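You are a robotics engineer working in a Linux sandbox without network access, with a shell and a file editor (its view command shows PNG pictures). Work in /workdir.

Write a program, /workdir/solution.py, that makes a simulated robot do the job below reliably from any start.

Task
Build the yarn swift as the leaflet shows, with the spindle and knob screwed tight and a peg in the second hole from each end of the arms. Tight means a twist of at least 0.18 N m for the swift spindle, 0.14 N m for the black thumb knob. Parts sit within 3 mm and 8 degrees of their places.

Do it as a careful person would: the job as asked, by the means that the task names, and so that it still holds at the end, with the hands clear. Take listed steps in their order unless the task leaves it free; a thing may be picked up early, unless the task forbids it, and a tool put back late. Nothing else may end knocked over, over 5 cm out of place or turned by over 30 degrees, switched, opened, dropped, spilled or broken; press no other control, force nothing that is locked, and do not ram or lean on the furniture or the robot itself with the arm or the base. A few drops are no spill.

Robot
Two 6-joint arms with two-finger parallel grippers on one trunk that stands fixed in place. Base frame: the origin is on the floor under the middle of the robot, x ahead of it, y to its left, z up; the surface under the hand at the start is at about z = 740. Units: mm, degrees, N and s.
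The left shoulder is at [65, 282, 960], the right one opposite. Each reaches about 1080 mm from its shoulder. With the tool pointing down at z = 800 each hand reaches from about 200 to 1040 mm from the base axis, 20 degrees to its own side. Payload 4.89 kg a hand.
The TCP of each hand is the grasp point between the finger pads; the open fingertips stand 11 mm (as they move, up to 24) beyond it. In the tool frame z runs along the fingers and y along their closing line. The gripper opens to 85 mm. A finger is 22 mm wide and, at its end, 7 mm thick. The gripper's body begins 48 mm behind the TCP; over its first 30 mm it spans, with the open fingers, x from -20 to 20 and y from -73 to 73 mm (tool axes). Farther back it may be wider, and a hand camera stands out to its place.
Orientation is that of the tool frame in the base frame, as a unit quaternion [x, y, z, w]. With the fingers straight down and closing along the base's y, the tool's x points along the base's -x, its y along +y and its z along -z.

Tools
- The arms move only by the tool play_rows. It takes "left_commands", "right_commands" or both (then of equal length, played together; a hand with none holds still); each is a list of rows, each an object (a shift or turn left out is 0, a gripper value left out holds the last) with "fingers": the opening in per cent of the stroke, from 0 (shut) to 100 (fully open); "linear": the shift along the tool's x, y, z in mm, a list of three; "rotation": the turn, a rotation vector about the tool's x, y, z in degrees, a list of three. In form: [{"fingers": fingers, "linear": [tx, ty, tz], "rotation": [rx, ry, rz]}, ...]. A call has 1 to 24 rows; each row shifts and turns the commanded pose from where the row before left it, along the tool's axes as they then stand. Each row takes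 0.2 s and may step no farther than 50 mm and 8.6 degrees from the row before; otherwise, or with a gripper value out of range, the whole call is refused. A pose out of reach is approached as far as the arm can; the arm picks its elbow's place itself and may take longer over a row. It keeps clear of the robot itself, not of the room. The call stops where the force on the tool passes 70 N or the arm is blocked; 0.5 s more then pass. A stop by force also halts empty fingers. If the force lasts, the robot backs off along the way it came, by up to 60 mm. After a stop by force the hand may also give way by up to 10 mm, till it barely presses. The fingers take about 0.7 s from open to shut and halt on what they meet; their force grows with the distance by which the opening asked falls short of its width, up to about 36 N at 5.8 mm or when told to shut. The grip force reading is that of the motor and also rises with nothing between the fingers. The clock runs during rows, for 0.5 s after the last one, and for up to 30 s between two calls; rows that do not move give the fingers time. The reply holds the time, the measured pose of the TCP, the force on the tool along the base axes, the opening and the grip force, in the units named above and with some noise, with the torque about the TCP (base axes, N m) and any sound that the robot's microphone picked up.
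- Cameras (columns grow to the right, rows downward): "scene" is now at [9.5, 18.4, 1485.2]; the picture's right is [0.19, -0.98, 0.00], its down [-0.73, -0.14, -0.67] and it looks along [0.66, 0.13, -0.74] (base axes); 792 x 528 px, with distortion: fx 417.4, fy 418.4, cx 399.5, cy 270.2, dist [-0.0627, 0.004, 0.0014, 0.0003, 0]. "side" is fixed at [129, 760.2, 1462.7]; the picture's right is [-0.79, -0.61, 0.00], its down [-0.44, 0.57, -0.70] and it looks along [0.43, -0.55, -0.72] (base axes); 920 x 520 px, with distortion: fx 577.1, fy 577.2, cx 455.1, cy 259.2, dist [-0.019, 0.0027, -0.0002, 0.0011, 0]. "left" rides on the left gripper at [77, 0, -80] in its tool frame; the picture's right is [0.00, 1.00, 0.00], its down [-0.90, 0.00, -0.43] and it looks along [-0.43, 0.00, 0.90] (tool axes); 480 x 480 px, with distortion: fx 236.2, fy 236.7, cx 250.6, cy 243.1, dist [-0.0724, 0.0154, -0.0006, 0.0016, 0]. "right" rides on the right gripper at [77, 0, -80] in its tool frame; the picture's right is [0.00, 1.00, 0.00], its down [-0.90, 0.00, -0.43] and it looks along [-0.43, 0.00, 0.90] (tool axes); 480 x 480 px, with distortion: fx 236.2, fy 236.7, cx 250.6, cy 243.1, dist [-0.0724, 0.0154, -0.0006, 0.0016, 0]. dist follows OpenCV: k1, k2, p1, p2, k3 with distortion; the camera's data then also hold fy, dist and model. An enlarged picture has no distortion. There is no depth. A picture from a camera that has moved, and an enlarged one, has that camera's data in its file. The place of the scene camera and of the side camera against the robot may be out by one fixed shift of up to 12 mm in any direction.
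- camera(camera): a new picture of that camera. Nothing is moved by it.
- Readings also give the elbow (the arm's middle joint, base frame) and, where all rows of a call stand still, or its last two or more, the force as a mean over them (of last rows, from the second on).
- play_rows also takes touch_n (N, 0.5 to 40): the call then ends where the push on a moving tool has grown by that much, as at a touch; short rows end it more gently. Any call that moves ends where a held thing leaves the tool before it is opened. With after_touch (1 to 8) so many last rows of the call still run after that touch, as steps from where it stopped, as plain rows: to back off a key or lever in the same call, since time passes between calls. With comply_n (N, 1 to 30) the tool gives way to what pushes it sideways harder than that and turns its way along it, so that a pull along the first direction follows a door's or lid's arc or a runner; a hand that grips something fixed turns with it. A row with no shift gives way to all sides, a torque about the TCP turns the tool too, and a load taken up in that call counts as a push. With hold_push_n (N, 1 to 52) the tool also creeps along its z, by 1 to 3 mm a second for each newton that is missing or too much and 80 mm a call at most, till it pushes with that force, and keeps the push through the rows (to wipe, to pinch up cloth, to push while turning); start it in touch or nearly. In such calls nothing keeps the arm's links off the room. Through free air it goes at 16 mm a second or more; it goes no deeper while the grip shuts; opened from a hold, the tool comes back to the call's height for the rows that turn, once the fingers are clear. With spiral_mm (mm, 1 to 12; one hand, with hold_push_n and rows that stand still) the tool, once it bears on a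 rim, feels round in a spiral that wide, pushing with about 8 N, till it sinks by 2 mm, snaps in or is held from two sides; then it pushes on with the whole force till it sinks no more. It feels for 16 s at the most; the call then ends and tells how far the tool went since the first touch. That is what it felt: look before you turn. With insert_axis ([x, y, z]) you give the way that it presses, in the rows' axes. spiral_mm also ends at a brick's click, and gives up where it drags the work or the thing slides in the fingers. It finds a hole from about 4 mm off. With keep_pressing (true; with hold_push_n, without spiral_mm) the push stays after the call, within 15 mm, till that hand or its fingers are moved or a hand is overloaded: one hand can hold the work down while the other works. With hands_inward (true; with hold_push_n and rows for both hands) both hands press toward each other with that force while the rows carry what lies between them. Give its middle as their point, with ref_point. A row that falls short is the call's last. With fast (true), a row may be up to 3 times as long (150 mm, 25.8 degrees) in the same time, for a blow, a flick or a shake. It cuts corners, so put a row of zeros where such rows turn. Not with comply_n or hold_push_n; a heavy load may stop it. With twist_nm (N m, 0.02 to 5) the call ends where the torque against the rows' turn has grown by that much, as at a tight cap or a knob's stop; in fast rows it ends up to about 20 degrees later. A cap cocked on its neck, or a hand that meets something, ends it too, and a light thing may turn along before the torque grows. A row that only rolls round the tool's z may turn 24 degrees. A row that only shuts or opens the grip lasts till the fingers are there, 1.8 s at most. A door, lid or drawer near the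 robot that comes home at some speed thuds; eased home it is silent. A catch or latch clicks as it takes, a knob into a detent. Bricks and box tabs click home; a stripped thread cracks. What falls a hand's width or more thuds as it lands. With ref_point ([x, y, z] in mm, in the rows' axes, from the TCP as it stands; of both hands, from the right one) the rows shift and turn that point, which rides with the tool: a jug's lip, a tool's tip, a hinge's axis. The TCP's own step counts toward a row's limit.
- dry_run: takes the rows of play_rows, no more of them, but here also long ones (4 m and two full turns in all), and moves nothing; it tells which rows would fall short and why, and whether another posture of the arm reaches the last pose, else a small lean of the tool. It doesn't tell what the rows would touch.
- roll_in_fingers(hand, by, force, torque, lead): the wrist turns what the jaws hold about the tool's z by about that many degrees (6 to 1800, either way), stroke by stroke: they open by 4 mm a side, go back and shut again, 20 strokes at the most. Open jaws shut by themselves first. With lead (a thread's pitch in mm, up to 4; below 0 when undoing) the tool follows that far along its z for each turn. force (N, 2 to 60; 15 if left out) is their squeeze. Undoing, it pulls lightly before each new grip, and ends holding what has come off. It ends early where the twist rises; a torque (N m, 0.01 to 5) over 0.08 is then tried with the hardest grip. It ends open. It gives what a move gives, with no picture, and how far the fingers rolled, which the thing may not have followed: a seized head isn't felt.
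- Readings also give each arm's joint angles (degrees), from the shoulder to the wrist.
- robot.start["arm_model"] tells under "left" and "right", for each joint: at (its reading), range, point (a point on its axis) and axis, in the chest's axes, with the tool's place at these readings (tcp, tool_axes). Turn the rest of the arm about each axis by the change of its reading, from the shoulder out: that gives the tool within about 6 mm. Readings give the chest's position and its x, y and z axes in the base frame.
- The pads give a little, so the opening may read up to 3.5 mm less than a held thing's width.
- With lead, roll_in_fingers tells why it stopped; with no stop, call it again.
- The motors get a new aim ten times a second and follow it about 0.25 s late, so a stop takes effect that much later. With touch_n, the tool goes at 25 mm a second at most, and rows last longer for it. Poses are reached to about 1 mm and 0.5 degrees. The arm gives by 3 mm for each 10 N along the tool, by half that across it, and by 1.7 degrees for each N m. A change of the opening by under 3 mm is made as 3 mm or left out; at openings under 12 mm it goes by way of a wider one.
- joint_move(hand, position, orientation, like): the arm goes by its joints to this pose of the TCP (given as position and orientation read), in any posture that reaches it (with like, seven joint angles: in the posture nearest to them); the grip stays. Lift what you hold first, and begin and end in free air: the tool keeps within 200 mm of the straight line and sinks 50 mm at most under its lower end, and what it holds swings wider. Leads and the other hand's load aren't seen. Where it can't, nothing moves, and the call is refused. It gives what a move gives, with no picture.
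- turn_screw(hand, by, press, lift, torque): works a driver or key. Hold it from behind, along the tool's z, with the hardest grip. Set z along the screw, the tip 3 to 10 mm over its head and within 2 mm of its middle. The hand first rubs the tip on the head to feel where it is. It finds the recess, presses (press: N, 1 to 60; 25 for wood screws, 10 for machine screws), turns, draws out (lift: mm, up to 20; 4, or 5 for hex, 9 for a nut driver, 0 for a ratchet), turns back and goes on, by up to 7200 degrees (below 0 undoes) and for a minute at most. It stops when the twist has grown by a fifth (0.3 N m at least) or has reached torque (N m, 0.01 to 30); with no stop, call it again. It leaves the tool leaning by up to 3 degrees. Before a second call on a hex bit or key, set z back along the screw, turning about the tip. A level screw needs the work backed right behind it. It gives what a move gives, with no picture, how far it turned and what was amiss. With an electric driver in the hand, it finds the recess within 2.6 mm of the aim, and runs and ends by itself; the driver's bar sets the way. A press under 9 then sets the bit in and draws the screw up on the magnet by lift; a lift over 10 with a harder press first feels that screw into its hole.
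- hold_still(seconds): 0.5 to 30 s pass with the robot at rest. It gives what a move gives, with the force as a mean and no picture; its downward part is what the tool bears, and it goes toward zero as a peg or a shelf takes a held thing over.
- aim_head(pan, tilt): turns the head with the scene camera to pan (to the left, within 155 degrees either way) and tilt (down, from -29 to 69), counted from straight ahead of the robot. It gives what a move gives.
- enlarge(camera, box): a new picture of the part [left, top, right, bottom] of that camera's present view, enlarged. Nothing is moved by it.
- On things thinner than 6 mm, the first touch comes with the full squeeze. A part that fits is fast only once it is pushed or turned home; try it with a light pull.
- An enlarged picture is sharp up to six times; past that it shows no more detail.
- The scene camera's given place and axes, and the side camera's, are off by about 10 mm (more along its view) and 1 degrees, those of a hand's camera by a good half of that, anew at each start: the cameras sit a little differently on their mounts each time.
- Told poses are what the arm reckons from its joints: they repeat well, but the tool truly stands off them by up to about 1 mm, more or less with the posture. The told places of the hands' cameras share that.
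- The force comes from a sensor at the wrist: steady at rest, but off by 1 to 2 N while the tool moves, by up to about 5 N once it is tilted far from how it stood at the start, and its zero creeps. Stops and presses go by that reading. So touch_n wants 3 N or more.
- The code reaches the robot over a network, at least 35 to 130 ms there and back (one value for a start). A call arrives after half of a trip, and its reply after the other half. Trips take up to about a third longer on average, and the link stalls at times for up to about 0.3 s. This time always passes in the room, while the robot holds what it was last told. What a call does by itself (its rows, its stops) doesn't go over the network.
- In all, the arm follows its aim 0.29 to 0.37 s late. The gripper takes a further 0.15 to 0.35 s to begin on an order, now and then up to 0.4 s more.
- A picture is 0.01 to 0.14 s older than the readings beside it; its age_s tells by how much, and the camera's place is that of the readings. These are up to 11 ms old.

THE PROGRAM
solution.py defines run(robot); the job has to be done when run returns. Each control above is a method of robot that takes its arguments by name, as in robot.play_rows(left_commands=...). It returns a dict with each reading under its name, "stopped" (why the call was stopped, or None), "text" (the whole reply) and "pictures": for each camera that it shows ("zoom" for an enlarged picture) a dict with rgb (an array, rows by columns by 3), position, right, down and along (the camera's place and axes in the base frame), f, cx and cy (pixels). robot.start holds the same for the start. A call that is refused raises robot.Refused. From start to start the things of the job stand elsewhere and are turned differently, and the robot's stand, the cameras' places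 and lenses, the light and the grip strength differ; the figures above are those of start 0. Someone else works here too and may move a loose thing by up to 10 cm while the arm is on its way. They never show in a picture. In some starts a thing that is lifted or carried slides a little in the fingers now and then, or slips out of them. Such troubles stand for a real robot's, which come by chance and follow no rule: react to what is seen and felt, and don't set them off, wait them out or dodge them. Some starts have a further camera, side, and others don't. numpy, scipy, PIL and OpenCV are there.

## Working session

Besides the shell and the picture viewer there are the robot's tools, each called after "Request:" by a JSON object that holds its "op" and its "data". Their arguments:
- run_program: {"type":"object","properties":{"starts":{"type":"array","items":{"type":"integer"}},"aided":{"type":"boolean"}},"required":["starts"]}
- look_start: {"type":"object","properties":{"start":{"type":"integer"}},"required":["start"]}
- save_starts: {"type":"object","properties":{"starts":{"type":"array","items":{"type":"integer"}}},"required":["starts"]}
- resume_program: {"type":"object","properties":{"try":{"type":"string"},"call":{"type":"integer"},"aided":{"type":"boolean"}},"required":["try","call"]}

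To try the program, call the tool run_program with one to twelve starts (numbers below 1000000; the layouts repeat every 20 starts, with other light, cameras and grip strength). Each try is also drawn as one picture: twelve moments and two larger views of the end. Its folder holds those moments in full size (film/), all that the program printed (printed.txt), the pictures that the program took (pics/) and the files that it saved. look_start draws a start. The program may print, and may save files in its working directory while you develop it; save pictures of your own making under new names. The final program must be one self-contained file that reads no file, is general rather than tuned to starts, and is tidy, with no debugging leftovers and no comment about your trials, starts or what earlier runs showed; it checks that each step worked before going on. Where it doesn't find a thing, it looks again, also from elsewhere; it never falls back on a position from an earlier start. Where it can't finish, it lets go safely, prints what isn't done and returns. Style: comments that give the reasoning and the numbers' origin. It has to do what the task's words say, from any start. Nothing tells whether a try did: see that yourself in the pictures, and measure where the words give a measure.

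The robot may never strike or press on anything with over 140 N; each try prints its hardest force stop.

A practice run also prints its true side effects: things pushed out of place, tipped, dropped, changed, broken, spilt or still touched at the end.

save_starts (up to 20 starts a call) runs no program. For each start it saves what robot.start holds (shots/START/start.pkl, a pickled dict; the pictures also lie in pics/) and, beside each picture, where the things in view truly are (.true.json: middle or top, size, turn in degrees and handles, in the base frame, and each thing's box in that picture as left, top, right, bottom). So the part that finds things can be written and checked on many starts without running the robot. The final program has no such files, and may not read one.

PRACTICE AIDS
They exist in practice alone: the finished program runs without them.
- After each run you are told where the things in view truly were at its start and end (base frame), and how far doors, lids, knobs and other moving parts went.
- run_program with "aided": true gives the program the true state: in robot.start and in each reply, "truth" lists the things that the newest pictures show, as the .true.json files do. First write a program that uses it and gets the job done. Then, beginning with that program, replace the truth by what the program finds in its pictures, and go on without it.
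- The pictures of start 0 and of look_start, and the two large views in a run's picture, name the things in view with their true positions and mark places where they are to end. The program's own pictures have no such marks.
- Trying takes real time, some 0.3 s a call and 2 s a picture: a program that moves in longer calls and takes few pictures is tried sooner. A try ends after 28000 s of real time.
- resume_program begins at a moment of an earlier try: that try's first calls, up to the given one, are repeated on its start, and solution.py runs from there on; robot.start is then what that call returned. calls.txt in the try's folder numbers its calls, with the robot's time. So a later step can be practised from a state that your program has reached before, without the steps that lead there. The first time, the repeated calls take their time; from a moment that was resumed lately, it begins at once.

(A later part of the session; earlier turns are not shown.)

```bash
cd /workdir; for s in 142 143 159 145 152 154; do echo "=== $s"; grep -E '>>>|DROPPED|MOVED|thud' runs/054_start$s/log.txt | grep -v 'was dropped' | awk '/done: slide on the washer/{f=1} f' | cut -c1-120 | awk '{k=$0; sub(/^ *[0-9.]+ c[0-9]+ /,"",k); if(k!=p) print; p=k}' | head -24; done
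```

```text
=== 142
1167.1 c661 >>> done: slide on the washer
1203.5 c680   TEXT ['heard: thud, thud, thud']
1206.1 c681 DROPPED thumb knob [553.5   1.2 879. ] [0, 33.75315150251879, 0]
1216.2 c689 >>> the thumb knob is not in its place
1707.2 c881 >>> stopped, because the thumb knob is nowhere to be seen
1707.2 c881 >>> not done: screw on the knob; set the four pegs
=== 143
 825.5 c518 >>> done: slide on the washer
 857.5 c538   TEXT ['heard: thud, thud']
 860.7 c539 DROPPED thumb knob [460.   22.3 882.3] [0, 39.121264752254945, 0]
 870.4 c547 >>> the thumb knob is not in its place
1448.3 c781 >>> the thumb knob is no longer where it was seen; starting this step again
4155.4 c1916 >>> stopped, because the thumb knob is nowhere to be seen
4155.4 c1916 >>> not done: screw on the knob; set the four pegs
=== 159
 945.4 c579 >>> done: slide on the washer
 980.1 c600   TEXT ['heard: thud, thud']
 982.8 c601 DROPPED thumb knob [ 485.4 -220.8  917.4] [0, 37.16316461218943, 0]
 991.7 c609 >>> the thumb knob is not in its place
1291.0 c731 >>> the thumb knob is no longer where it was seen; starting this step again
1772.3 c936 >>> the thumb knob lies so that it cannot be taken; starting this step again
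2531.5 c1252 >>> the thumb knob is no longer where it was seen; starting this step again
2535.8 c1254 >>> stopped, because the thumb knob could not be fitted
2535.8 c1254 >>> not done: screw on the knob; set the four pegs
=== 145
1204.2 c703 >>> done: slide on the washer
1238.3 c723 DROPPED thumb knob [ 496.2 -163.5  851.1] [0, -26.046861816572743, 0]
1248.0 c731 >>> the thumb knob is not in its place
1458.2 c845 >>> the thumb knob is tight at 0.34 N m
1458.2 c845 >>> done: screw on the knob
1479.0 c858   MOVED 4.803092729835583 0
1521.0 c887   TEXT ['heard: thud']
1522.3 c888 DROPPED peg [699.8 -67.  922.3] [0, -2.322542873343341, 0]
1543.0 c906 >>> the peg is not in its place
1757.0 c1060   TEXT ['heard: thud, thud']
1764.8 c1063   MOVED 0 [68.9 57.9  0. ]
1870.3 c1111   MOVED 0 [-90.   0.   0.]
2024.5 c1204 >>> a peg has come out of its hole
2419.0 c1456 >>> stopped, because the peg is nowhere to be seen
2419.0 c1456 >>> not done: set the four pegs
=== 152
1164.5 c669 >>> done: slide on the washer
1197.5 c689   TEXT ['heard: thud']
1199.8 c690 DROPPED thumb knob [ 718.2 -481.1  873.3] [0, -26.918215644309093, 0]
1209.7 c698 >>> the thumb knob is not in its place
1623.6 c896 >>> the thumb knob is tight at 0.34 N m
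1623.6 c896 >>> done: screw on the knob
1644.1 c909   MOVED 3.0836698275566334 0
1741.0 c980   TEXT ['heard: thud']
1743.3 c981 DROPPED peg [660.4 -94.6 955.7] [0, -2.8317214607061167, 0]
1769.1 c1005 >>> the peg is not in its place
1939.7 c1118   TEXT ['heard: thud']
1947.3 c1121   MOVED 0 [-13.9  78.8   0. ]
2002.5 c1143   TEXT ['heard: thud']
2002.5 c1143   MOVED 0 [-27.4 -75.2   0. ]
2111.5 c1198   MOVED 0 [27.4 75.2  0. ]
2178.7 c1237 >>> the peg is no longer where it was seen; starting this step again
2308.5 c1323 >>> stopped, because the peg could not be fitted
2308.5 c1323 >>> not done: set the four pegs
=== 154
1356.8 c741 >>> done: slide on the washer
1389.3 c760   TEXT ['heard: thud']
1392.2 c761 DROPPED thumb knob [ 532.  -100.5  880.1] [0, 26.69768665469661, 0]
1402.2 c769 >>> the thumb knob is not in its place
1717.3 c924 >>> the thumb knob is tight at 0.34 N m
1717.3 c924 >>> done: screw on the knob
1758.5 c953   TEXT ['heard: thud']
1760.7 c954 DROPPED peg [675.3  19.9 959.8] [0, 10.026390460889427, 0]
1780.2 c972 >>> the peg is not in its place
1962.5 c1100   TEXT ['heard: thud']
1964.9 c1101 DROPPED peg [638.3 -50.9 962.3] [0, 9.098630653062074, 0]
1993.9 c1122 >>> a peg has come out of its hole
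2014.6 c1137 >>> the peg is not in its place
2179.1 c1238 DROPPED peg [569.7 233.3 827.9] [0, -11.575912300758647, 0]
2314.6 c1319   TEXT ['heard: thud']
2321.5 c1322   MOVED 10.804109739867258 0
2339.4 c1335 >>> a peg has come out of its hole
2396.6 c1371   TEXT ['heard: thud']
2398.7 c1372 DROPPED peg [ 701.6 -374.2  867. ] [0, -3.617232808196409, 0]
2445.2 c1392   MOVED 0 [  0. 100.   0.]
2717.8 c1556   TEXT ['heard: thud, thud']
2732.9 c1561   MOVED 0 [ 17.4 -98.5   0. ]
3057.7 c1757 >>> a peg has come out of its hole
3186.8 c1842 >>> stopped, because the peg is nowhere to be seen
```

```bash
cd /workdir && for s in 142 143 159; do echo == $s; awk '/DROPPED thumb/{f=1} f' runs/054_start$s/log.txt | grep -E "thumb knob q.*ERR" | awk 'NR==1||NR==8||NR==30' | cut -c1-170; done; echo; grep -E "grasp|pick thumb|MOVED|STOP" runs/054_start159/log.txt | awk '$1>985' | cut -c1-170; grep -E "grasp|pick thumb|MOVED|STOP" runs/054_start143/log.txt | awk '$1>860' | cut -c1-170; tail -1 runs/054_start143/log.txt; echo; grep -n "def \|^class" dev/xl.py; sed -n 1,30p dev/xl.py; echo; for f in runs/05[1]*/log.txt runs/04[89]*/log.txt; do awk '/done: screw on the knob/{f=1} f&&/shut w 1[45]/{p++} f&&/MOVED/{print FILENAME, p, $0}' $f; done
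```

```text
== 142
1214.0 c687   fit#161 is_seated thumb knob q 0.21 [597.3 169.8 838.5] tilt 0.0 yaw 0.0 d [ -4.5  -0.6 -11. ] | ERR [416.3 212.8 792.5] tilt 0
1226.7 c696   fit#170 measure_disc thumb knob q 0.11 [742.8 -65.7 757. ] tilt 90.0 yaw 43.4 d [ 26.6 -10.9  -1. ] | ERR [569.1 -15.9 701. ] tilt 0
1236.7 c700   fit#192 measure_disc thumb knob q 0.06 [ 653.2 -188.5  758. ] tilt 90.0 yaw 23.7 d [  8.3 -15.1  -0. ] | ERR [ 481.4 -141.4  702. ] tilt 0
== 143
 868.4 c545   fit#133 is_seated thumb knob q 0.18 [495.9 183.4 839.2] tilt 0.0 yaw 0.0 d [ -3.8   0.3 -10.3] | ERR [-348.1  829.4  834.2] tilt 90
 880.0 c554   fit#142 measure_disc thumb knob q 0.06 [ 607.8 -177.7  765.1] tilt 180.0 yaw -90.0 d [ 24.  -12.7   2.1] | ERR [-236.2  468.3  740.1] tilt 90
 890.9 c558   fit#164 measure_disc thumb knob q 0.17 [ 608.1 -192.1  761.9] tilt 180.0 yaw -90.0 d [ 7.1 -9.1 -1.1] | ERR [-235.9  453.9  736.9] tilt 90
== 159
 989.7 c607   fit#160 is_seated thumb knob q 0.20 [594.9 101.9 838.5] tilt 0.0 yaw 0.0 d [ -4.6  -0.3 -11. ] | ERR [1068.9 2015.9  833.5] tilt 90
1001.3 c616   fit#169 measure_disc thumb knob q 0.16 [ 616.2 -278.3  760.8] tilt 180.0 yaw -90.0 d [-1.9 -2.  -2.2] | ERR [1090.2 1635.7  735.8] tilt 90
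1011.8 c620   fit#191 measure_disc thumb knob q 0.16 [ 616.6 -278.4  760.9] tilt 180.0 yaw -90.0 d [ 7.1 -4.2 -2.1] | ERR [1090.6 1635.6  735.9] tilt 90

1276.9 c725   grasp right thumb knob [ 497.7 -255.5  757.1] tilt 103.1 yaw 179.9 tool yaw -0 pitch 0 open 46 room 8.0
1276.9 c725   grasp left thumb knob [ 497.7 -255.5  757.1] tilt 103.1 yaw 179.9 tool yaw -0 pitch 0 open 46 room 8.0
1291.0 c731   fit#665 pick thumb knob q 0.19 [ 497.3 -254.5  757.1] tilt 103.1 yaw 179.8 d [-0.3  1.   0. ] | ERR [ 961.6 1659.5  739.8] tilt 90
1303.3 c740   grasp right thumb knob [ 478.9 -291.6  753.4] tilt 79.6 yaw 0.3 tool yaw 0 pitch 0 open 46 room 8.0
1303.3 c740   grasp left thumb knob [ 478.9 -291.6  753.4] tilt 79.6 yaw 0.3 tool yaw 0 pitch 0 open 46 room 8.0
1318.7 c746   fit#690 pick thumb knob q 0.18 [ 476.1 -292.6  753.4] tilt 79.6 yaw 0.4 d [-2.8 -0.9  0. ] | ERR [ 960.  1621.5  740.2] tilt 90
1340.6 c759   grasp right thumb knob [ 478.3 -297.8  756.8] tilt 79.5 yaw 0.4 tool yaw 0 pitch 0 open 46 room 8.0
1340.6 c759   grasp left thumb knob [ 478.3 -297.8  756.8] tilt 79.5 yaw 0.4 tool yaw 0 pitch 0 open 46 room 8.0
1355.3 c765   fit#735 pick thumb knob q 0.22 [ 477.4 -302.2  756.8] tilt 79.5 yaw 0.3 d [-0.9 -4.5  0. ] | ERR [ 961.2 1611.8  743.7] tilt 90
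1772.3 c936   no grasp right thumb knob [ 642.1 -267.6  753.8] tilt 80.4 yaw -82.9
1772.3 c936   no grasp left thumb knob [ 642.1 -267.6  753.8] tilt 80.4 yaw -82.9
1772.3 c936   grasp left dark arm [599.5 101.2 811. ] tilt 0.0 yaw 132.6 tool yaw -47 pitch 0 open 46 room 3.0
1772.3 c936   grasp right dark arm [599.5 101.2 811. ] tilt 0.0 yaw 132.6 tool yaw -47 pitch 0 open 46 room 3.0
2145.6 c1087   no grasp right thumb knob [ 716.9 -190.6  757.5] tilt 81.9 yaw -96.7
2145.6 c1087   no grasp left thumb knob [ 716.9 -190.6  757.5] tilt 81.9 yaw -96.7
2145.6 c1087   grasp left dark arm [599.5 101.2 811. ] tilt 0.0 yaw 132.6 tool yaw -47 pitch 0 open 46 room 3.0
2145.6 c1087   grasp right dark arm [599.5 101.2 811. ] tilt 0.0 yaw 132.6 tool yaw -47 pitch 0 open 46 room 3.0
2469.9 c1226   no grasp right thumb knob [ 716.5 -203.4  757.2] tilt 98.9 yaw 84.7
2469.9 c1226   no grasp left thumb knob [ 716.5 -203.4  757.2] tilt 98.9 yaw 84.7
2469.9 c1226   grasp left dark arm [599.5 101.2 811. ] tilt 0.0 yaw 132.6 tool yaw -47 pitch 0 open 46 room 3.0
2469.9 c1226   grasp right dark arm [599.5 101.2 811. ] tilt 0.0 yaw 132.6 tool yaw -47 pitch 0 open 46 room 3.0
2517.7 c1246   grasp right thumb knob [ 497.9 -223.7  756.5] tilt 103.7 yaw -179.9 tool yaw 0 pitch 0 open 46 room 8.0
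2517.7 c1246   grasp left thumb knob [ 497.9 -223.7  756.5] tilt 103.7 yaw -179.9 tool yaw 0 pitch 0 open 46 room 8.0
2531.5 c1252   fit#2700 pick thumb knob q 0.20 [ 497.8 -223.5  756.5] tilt 103.7 yaw -179.8 d [-0.1  0.2  0. ] | ERR [ 962.1 1690.5  739.1] tilt 90
1419.7 c771   grasp left thumb knob [810.1 370.7 758.3] tilt 92.3 yaw 179.3 tool yaw -1 pitch 0 open 46 room 8.0
1419.7 c771   no grasp right thumb knob [810.1 370.7 758.3] tilt 92.3 yaw 179.3
1448.3 c781   fit#1083 pick thumb knob q 0.20 [808.5 371.  758.3] tilt 92.3 yaw 179.4 d [-1.7  0.3  0. ] | ERR [ -45.5 1017.1  742.9] tilt 90
1863.9 c948   grasp left thumb knob [860.9 387.2 760.8] tilt 94.2 yaw 179.5 tool yaw -1 pitch 0 open 46 room 8.0
1863.9 c948   no grasp right thumb knob [860.9 387.2 760.8] tilt 94.2 yaw 179.5
1894.1 c958   fit#1786 pick thumb knob q 0.24 [858.4 386.9 760.8] tilt 94.2 yaw 179.2 d [-2.5 -0.2  0. ] | ERR [   4.4 1033.1  745. ] tilt 90
2484.1 c1203   grasp left thumb knob [903.9 464.6 758.4] tilt 94.3 yaw 177.1 tool yaw -3 pitch 0 open 46 room 8.0
2484.1 c1203   no grasp right thumb knob [903.9 464.6 758.4] tilt 94.3 yaw 177.1
2512.7 c1213   fit#2825 pick thumb knob q 0.17 [902.5 462.8 758.4] tilt 94.3 yaw 176.8 d [-1.3 -1.8  0. ] | ERR [  48.6 1109.4  742.6] tilt 90
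3032.8 c1442   grasp left thumb knob [887.4 472.7 753.7] tilt 84.6 yaw -3.3 tool yaw -3 pitch 0 open 46 room 8.0
3032.8 c1442   no grasp right thumb knob [887.4 472.7 753.7] tilt 84.6 yaw -3.3
3063.8 c1452   fit#3776 pick thumb knob q 0.22 [885.  476.6 753.7] tilt 84.6 yaw -3.2 d [-2.4  3.9  0. ] | ERR [  51.  1122.1  739.6] tilt 90
3592.0 c1681   grasp left thumb knob [904.4 469.9 761.4] tilt 95.1 yaw 176.8 tool yaw -3 pitch -15 open 46 room 8.0
3592.0 c1681   no grasp right thumb knob [904.4 469.9 761.4] tilt 95.1 yaw 176.8
3619.6 c1691   fit#4725 pick thumb knob q 0.21 [906.9 474.9 761.4] tilt 95.1 yaw 176.4 d [2.4 4.9 0. ] | ERR [  52.9 1121.5  745.6] tilt 90
4164.4 c1922 real 4732.917011260986 cpu 1999.77767825

5:def setup(robot):
7:def tr(tag=''):
12:def save(v,tag=''):
14:def brief(tag=''):
19:def npegs(): return sum('peg' in t['name'] and t['centre'][2]>850 for t in NOW['truth'])
21:def log(*a):
23:def sane():
26:class Lite(Hand):
27:    def __init__(s,robot,side,mount):
30:    def glance(s): s.robot.enlarge(camera=s.side,box=[140,60,360,280])
31:def ball_box(L,p,size=60):
34:def film(L,box,n,pts):
43:def pegs(): return [t for t in NOW['truth'] if 'peg' in t['name']]
44:def state(): return np.array([t['yaw'] for t in pegs()]+[t['yaw'] for t in NOW['truth'] if 'arm' in t['name'].split()])
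45:def cycle_test(robot,n,choose,release,which=2,prepare=None):
61:def disc(rng,r): a=rng.uniform(0,7); return r*np.sqrt(rng.uniform())*np.array([np.cos(a),np.sin(a)])
62:def ring(rng,r): a=rng.uniform(0,7); return r*np.array([np.cos(a),np.sin(a)])
64:def scene_glance(L): L.glance=lambda:L.robot.camera(camera='scene')
65:def hold_arm(L,name,r,pitch=0,press=0,flip=0):
75:def mine(R): 
77:def bench(robot,n,conds,yaw=32,z=883.,fingers=32,seed=None):
103:def posed(h,tilt,off=0.5,fingers=32):
104:    def f(g,R,pivot):
109:def from_truth(b):
114:def full_swift(robot):
119:def tru(k): return [t for t in NOW['truth'] if k in t['name'].split()][0]

# ---- experiment helpers
MOUNTS={11:([5.77,-5.3,-11.25,-0.09,-0.28,0.69],[2.0,0.14,-4.01,-0.53,-0.14,-0.01]),3:([4.76,7.15,4.64,0.13,-0.03,0.53],[-5.25,-0.6,5.3,-0.38,-0.31,-0.37])}
MOUNTS.update({4: ([2.77, -4.42, -12.0, 0.14, -0.03, 0.1], [-6.22, -1.76, 1.27, 0.85, 0.19, -1.07]), 0: ([5.6, -2.39, -0.71, 0.08, 0.16, -0.18], [2.51, 1.9, 1.42, -0.22, 0.22, 0.09]), 8: ([8.1, 2.52, -0.26, -0.59, -0.41, 0.52], [-0.8, -0.79, 4.7, 0.08, -0.18, -0.57]), 9: ([1.13, 5.06, 5.75, -0.47, -0.22, 0.12], [-2.3, -8.97, 19.26, -0.11, -0.54, -0.21]), 2: ([1.39, -1.81, 0.2, -0.03, -0.39, 0.98], [-5.96, 2.87, -3.48, 0.49, -0.24, 0.18]), 6: ([-0.8, -0.04, -3.13, -0.2, 0.09, -0.31], [0.34, -3.4, 1.25, -0.46, 0.13, -0.44])})
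def setup(robot):
    b=Builder(robot); b.left.mount,b.right.mount=map(np.array,MOUNTS[START]); return b
def tr(tag=''):
    A=NOW.get('truth',[])
    s=' '.join('%s %s t%s y%s'%(k,[int(c) for c in t['centre']],int(t['tilt']),int(t['yaw'])) for k in ('notched','pale','dark','knob','peg') for t in A if k in t['name'].split())
    log(tag,s)
SHOT=[0]
def save(v,tag=''):
    SHOT[0]+=1; cv2.imwrite('x%03d.jpg'%SHOT[0],v.rgb[...,::-1].astype(np.uint8)); tr('x%03d %s'%(SHOT[0],tag))
def brief(tag=''):
    A=NOW.get('truth',[])
    s=' '.join('%s t%d y%d'%(k,t['tilt'],t['yaw']) for k in ('pale','dark') for t in A if k in t['name'].split())
    s+=' | '+' '.join('%s t%d'%([int(c) for c in t['centre']],t['tilt']) for t in A if 'peg' in t['name'] and t['centre'][1]>-200)
    log(tag,s)
def npegs(): return sum('peg' in t['name'] and t['centre'][2]>850 for t in NOW['truth'])
_log=log
def log(*a):
    if not str(a[0]).startswith('  '): _log(*a)
def sane():
    P=[t for t in NOW['truth'] if 'peg' in t['name']]
    return all(t['tilt']<4 and 864<t['centre'][2] for t in P)
class Lite(Hand):
    def __init__(s,robot,side,mount):
        s.robot,s.side=robot,side; s.outward=1 if side=='left' else -1; s.base=np.array([60.,420*s.outward,960.]); s.mount=np.array(mount); s.part=s.held=s.origin=None
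        s.read(robot.start); s.lens=None
    def glance(s): s.robot.enlarge(camera=s.side,box=[140,60,360,280])

runs/051_start80/log.txt  1017.0 c566   MOVED 6.124996089622002 0
runs/051_start82/log.txt   995.7 c601   MOVED 3.499689431830461 0
runs/051_start85/log.txt  1035.2 c561   MOVED 4.80127351147263 0
runs/051_start88/log.txt  1019.7 c600   MOVED 6.004356978346806 0
runs/051_start89/log.txt  1075.0 c632   MOVED 5.514387082121345 0
runs/051_start98/log.txt  1046.3 c608   MOVED 3.4919872327589303 0
runs/051_start99/log.txt  1267.4 c728   MOVED 4.898868721238415 0
runs/048_start62/log.txt  1012.5 c620   MOVED 3.0983913707169677 0
runs/048_start63/log.txt   975.4 c573   MOVED 5.541005777777968 0
runs/048_start64/log.txt  1029.7 c604   MOVED 5.657120025952025 0
runs/048_start65/log.txt  1087.8 c682   MOVED 8.928422080226198 0
runs/048_start67/log.txt  1146.0 c647   MOVED 8.859163975973132 0
runs/048_start70/log.txt  1051.8 c595   MOVED 4.9703905088273075 0
runs/048_start73/log.txt  1048.9 c591   MOVED 4.344624736581551 0
```

```bash
cd /workdir; ls; wc src/*; cat build.sh
```

```text
__pycache__
build.sh
dev
last.sh
mont.py
pics
runs
shots
solution.py
src
src_v1
src_v2
src_v3
src_v4
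src_v5
src_v6
src_v7
src_v8
start0
xb.sh
xp.sh
   113    390   3078 src/a_head.py
   178   1453   9454 src/b_parts.py
   350   2391  17721 src/c_vision.py
   247   1545  12055 src/d_hand.py
   665   4716  37063 src/e_bench.py
   636   3945  32779 src/f_job.py
    94    426   6275 src/z_debug.py
  2283  14866 118425 total
cd /workdir/src; cat a_head.py b_parts.py c_vision.py d_hand.py e_bench.py f_job.py > ../solution.py
[ "$1" = clean ] || cat z_debug.py >> ../solution.py
[ "$1" = clean ] || [ -z "$1" ] || cat ../dev/$1.py >> ../solution.py
python3 -m py_compile ../solution.py && wc -l ../solution.py
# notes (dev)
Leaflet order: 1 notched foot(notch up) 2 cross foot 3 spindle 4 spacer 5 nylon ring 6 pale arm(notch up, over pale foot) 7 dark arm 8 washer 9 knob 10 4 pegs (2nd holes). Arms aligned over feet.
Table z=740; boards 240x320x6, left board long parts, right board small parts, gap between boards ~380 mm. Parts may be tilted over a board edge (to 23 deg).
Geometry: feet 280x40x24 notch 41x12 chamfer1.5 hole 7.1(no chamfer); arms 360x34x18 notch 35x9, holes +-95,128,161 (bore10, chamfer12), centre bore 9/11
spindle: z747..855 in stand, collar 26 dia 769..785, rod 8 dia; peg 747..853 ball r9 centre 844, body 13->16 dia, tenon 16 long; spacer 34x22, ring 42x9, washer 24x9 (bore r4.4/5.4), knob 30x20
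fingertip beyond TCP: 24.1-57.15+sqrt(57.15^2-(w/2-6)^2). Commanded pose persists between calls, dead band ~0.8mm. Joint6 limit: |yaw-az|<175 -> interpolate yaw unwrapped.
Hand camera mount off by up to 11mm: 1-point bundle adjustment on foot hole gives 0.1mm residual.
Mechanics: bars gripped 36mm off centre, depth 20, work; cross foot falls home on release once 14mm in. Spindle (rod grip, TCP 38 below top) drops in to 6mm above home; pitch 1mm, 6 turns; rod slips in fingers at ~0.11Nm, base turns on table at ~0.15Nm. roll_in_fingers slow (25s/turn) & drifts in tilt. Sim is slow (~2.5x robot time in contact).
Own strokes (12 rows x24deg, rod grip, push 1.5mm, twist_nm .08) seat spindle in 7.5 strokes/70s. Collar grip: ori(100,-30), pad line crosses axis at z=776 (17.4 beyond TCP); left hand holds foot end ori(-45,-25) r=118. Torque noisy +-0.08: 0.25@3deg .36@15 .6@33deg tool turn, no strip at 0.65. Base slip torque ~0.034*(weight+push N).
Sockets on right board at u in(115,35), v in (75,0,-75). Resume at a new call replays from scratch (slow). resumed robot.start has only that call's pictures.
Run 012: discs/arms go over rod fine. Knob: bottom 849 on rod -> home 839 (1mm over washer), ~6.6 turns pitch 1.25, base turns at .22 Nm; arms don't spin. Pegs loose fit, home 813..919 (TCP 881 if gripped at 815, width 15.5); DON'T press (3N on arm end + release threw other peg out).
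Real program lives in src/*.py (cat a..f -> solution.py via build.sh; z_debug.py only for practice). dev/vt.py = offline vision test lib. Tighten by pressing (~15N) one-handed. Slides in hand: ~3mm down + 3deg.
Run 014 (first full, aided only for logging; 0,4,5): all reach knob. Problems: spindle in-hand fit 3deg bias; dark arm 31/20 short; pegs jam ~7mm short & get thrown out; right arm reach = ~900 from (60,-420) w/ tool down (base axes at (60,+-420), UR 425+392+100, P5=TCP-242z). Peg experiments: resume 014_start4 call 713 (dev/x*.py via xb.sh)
015: peg 1.8mm off catches on chamfer (2.5 in), tilts arm 3deg with only 1N, then snaps -> other pegs ejected. Plan: precise aim + release at mouth so it drops in.
Plan after 015: left hand as zoomed side "watcher" for spindle/peg (register on target), release-at-engagement, lean 25deg for far hole (layout 11 needs 940), lying-part recovery (45deg grasp), knob tighten: fingers slip & creep down -> limit sink. Slow all the way for dark arm.
Ctx3: src_v1 = version run as 014. Rewriting src: general Round w/ self-visibility (+bare), watcher, lying recovery (top-down carry -> lay at clear spot -> pick at +52 pitch -> -38), attempt(place,there).
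Run 017 (3,11): new version: steps 1-9 ok w/ retries; pegs fail (dropped in mouth -> ejections)
018: resume 017_start11 call 698 (3rd peg in mouth; dev/xl.py helpers, dev/pN_body.py): 12mm drop of well centred peg -> self-growing rocking, all pegs fly. Replay costs 22 min first time.
019: full-depth insertion OK for radial offsets -0.4..+1.3 (outward good); -0.7 inward catches, tilts 4deg, snaps, ejects. Idea: let peg hang by its ball on pad tops (loose), lower it in
020: hang-by-ball infeasible (opening min change 3mm)
021: peg drops <=6mm harmless (14/14). Joint dead band (sample&hold, ~1mm at TCP): land exactly by a last row >=3mm diagonal, then descend w/o corrections (wander .2). Plan: peg biased .5 outward, step down w/ force check .7N, release at depth 14.
Left calib biased when foot height misjudged (start 3) -> calibrate again after laying. Base can turn in tighten -> remeasure yaw; align arms to feet before pegs.
- Run 022/023 (aided 3,11,2,6 OK; 4,0,9,8 fail at pegs: thrown out). BUG: check() may snap pale arm onto dark arm (90deg) -> false done
024-027: resume 023_start4 call 887 (4th peg held at depth; cached). Opening at once -> sustained rattle, pegs thrown (bit-exact glitch); any delay -> fine. Start 8 thrown while peg still held, 9-12 deep. => chance trigger ~15%/peg. Testbed dev/p9 (cycle regrip/release). Idea: left hand holds the arm.
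028: tilt<=2, off<=.8, h1.5: 1 boom in 33 releases (all-or-nothing)
029: tilt 3: boom at 8th release
030: aligned (tilt<.3): boom at 63rd release. All booms at release, released peg stays in, others fly
031: left pinching pale arm at r=56 did NOT help (boom at 2nd release, dark arm's pegs flew)
018 re-read: ONE peg alone sustains rattle (lateral, ~15 rad/s), arms calm once it is out. Next: V2 cage release (open to ~18.5 first), V1 no drop
032: cage release (17.5 first), tilt 3: boom at 17th
```

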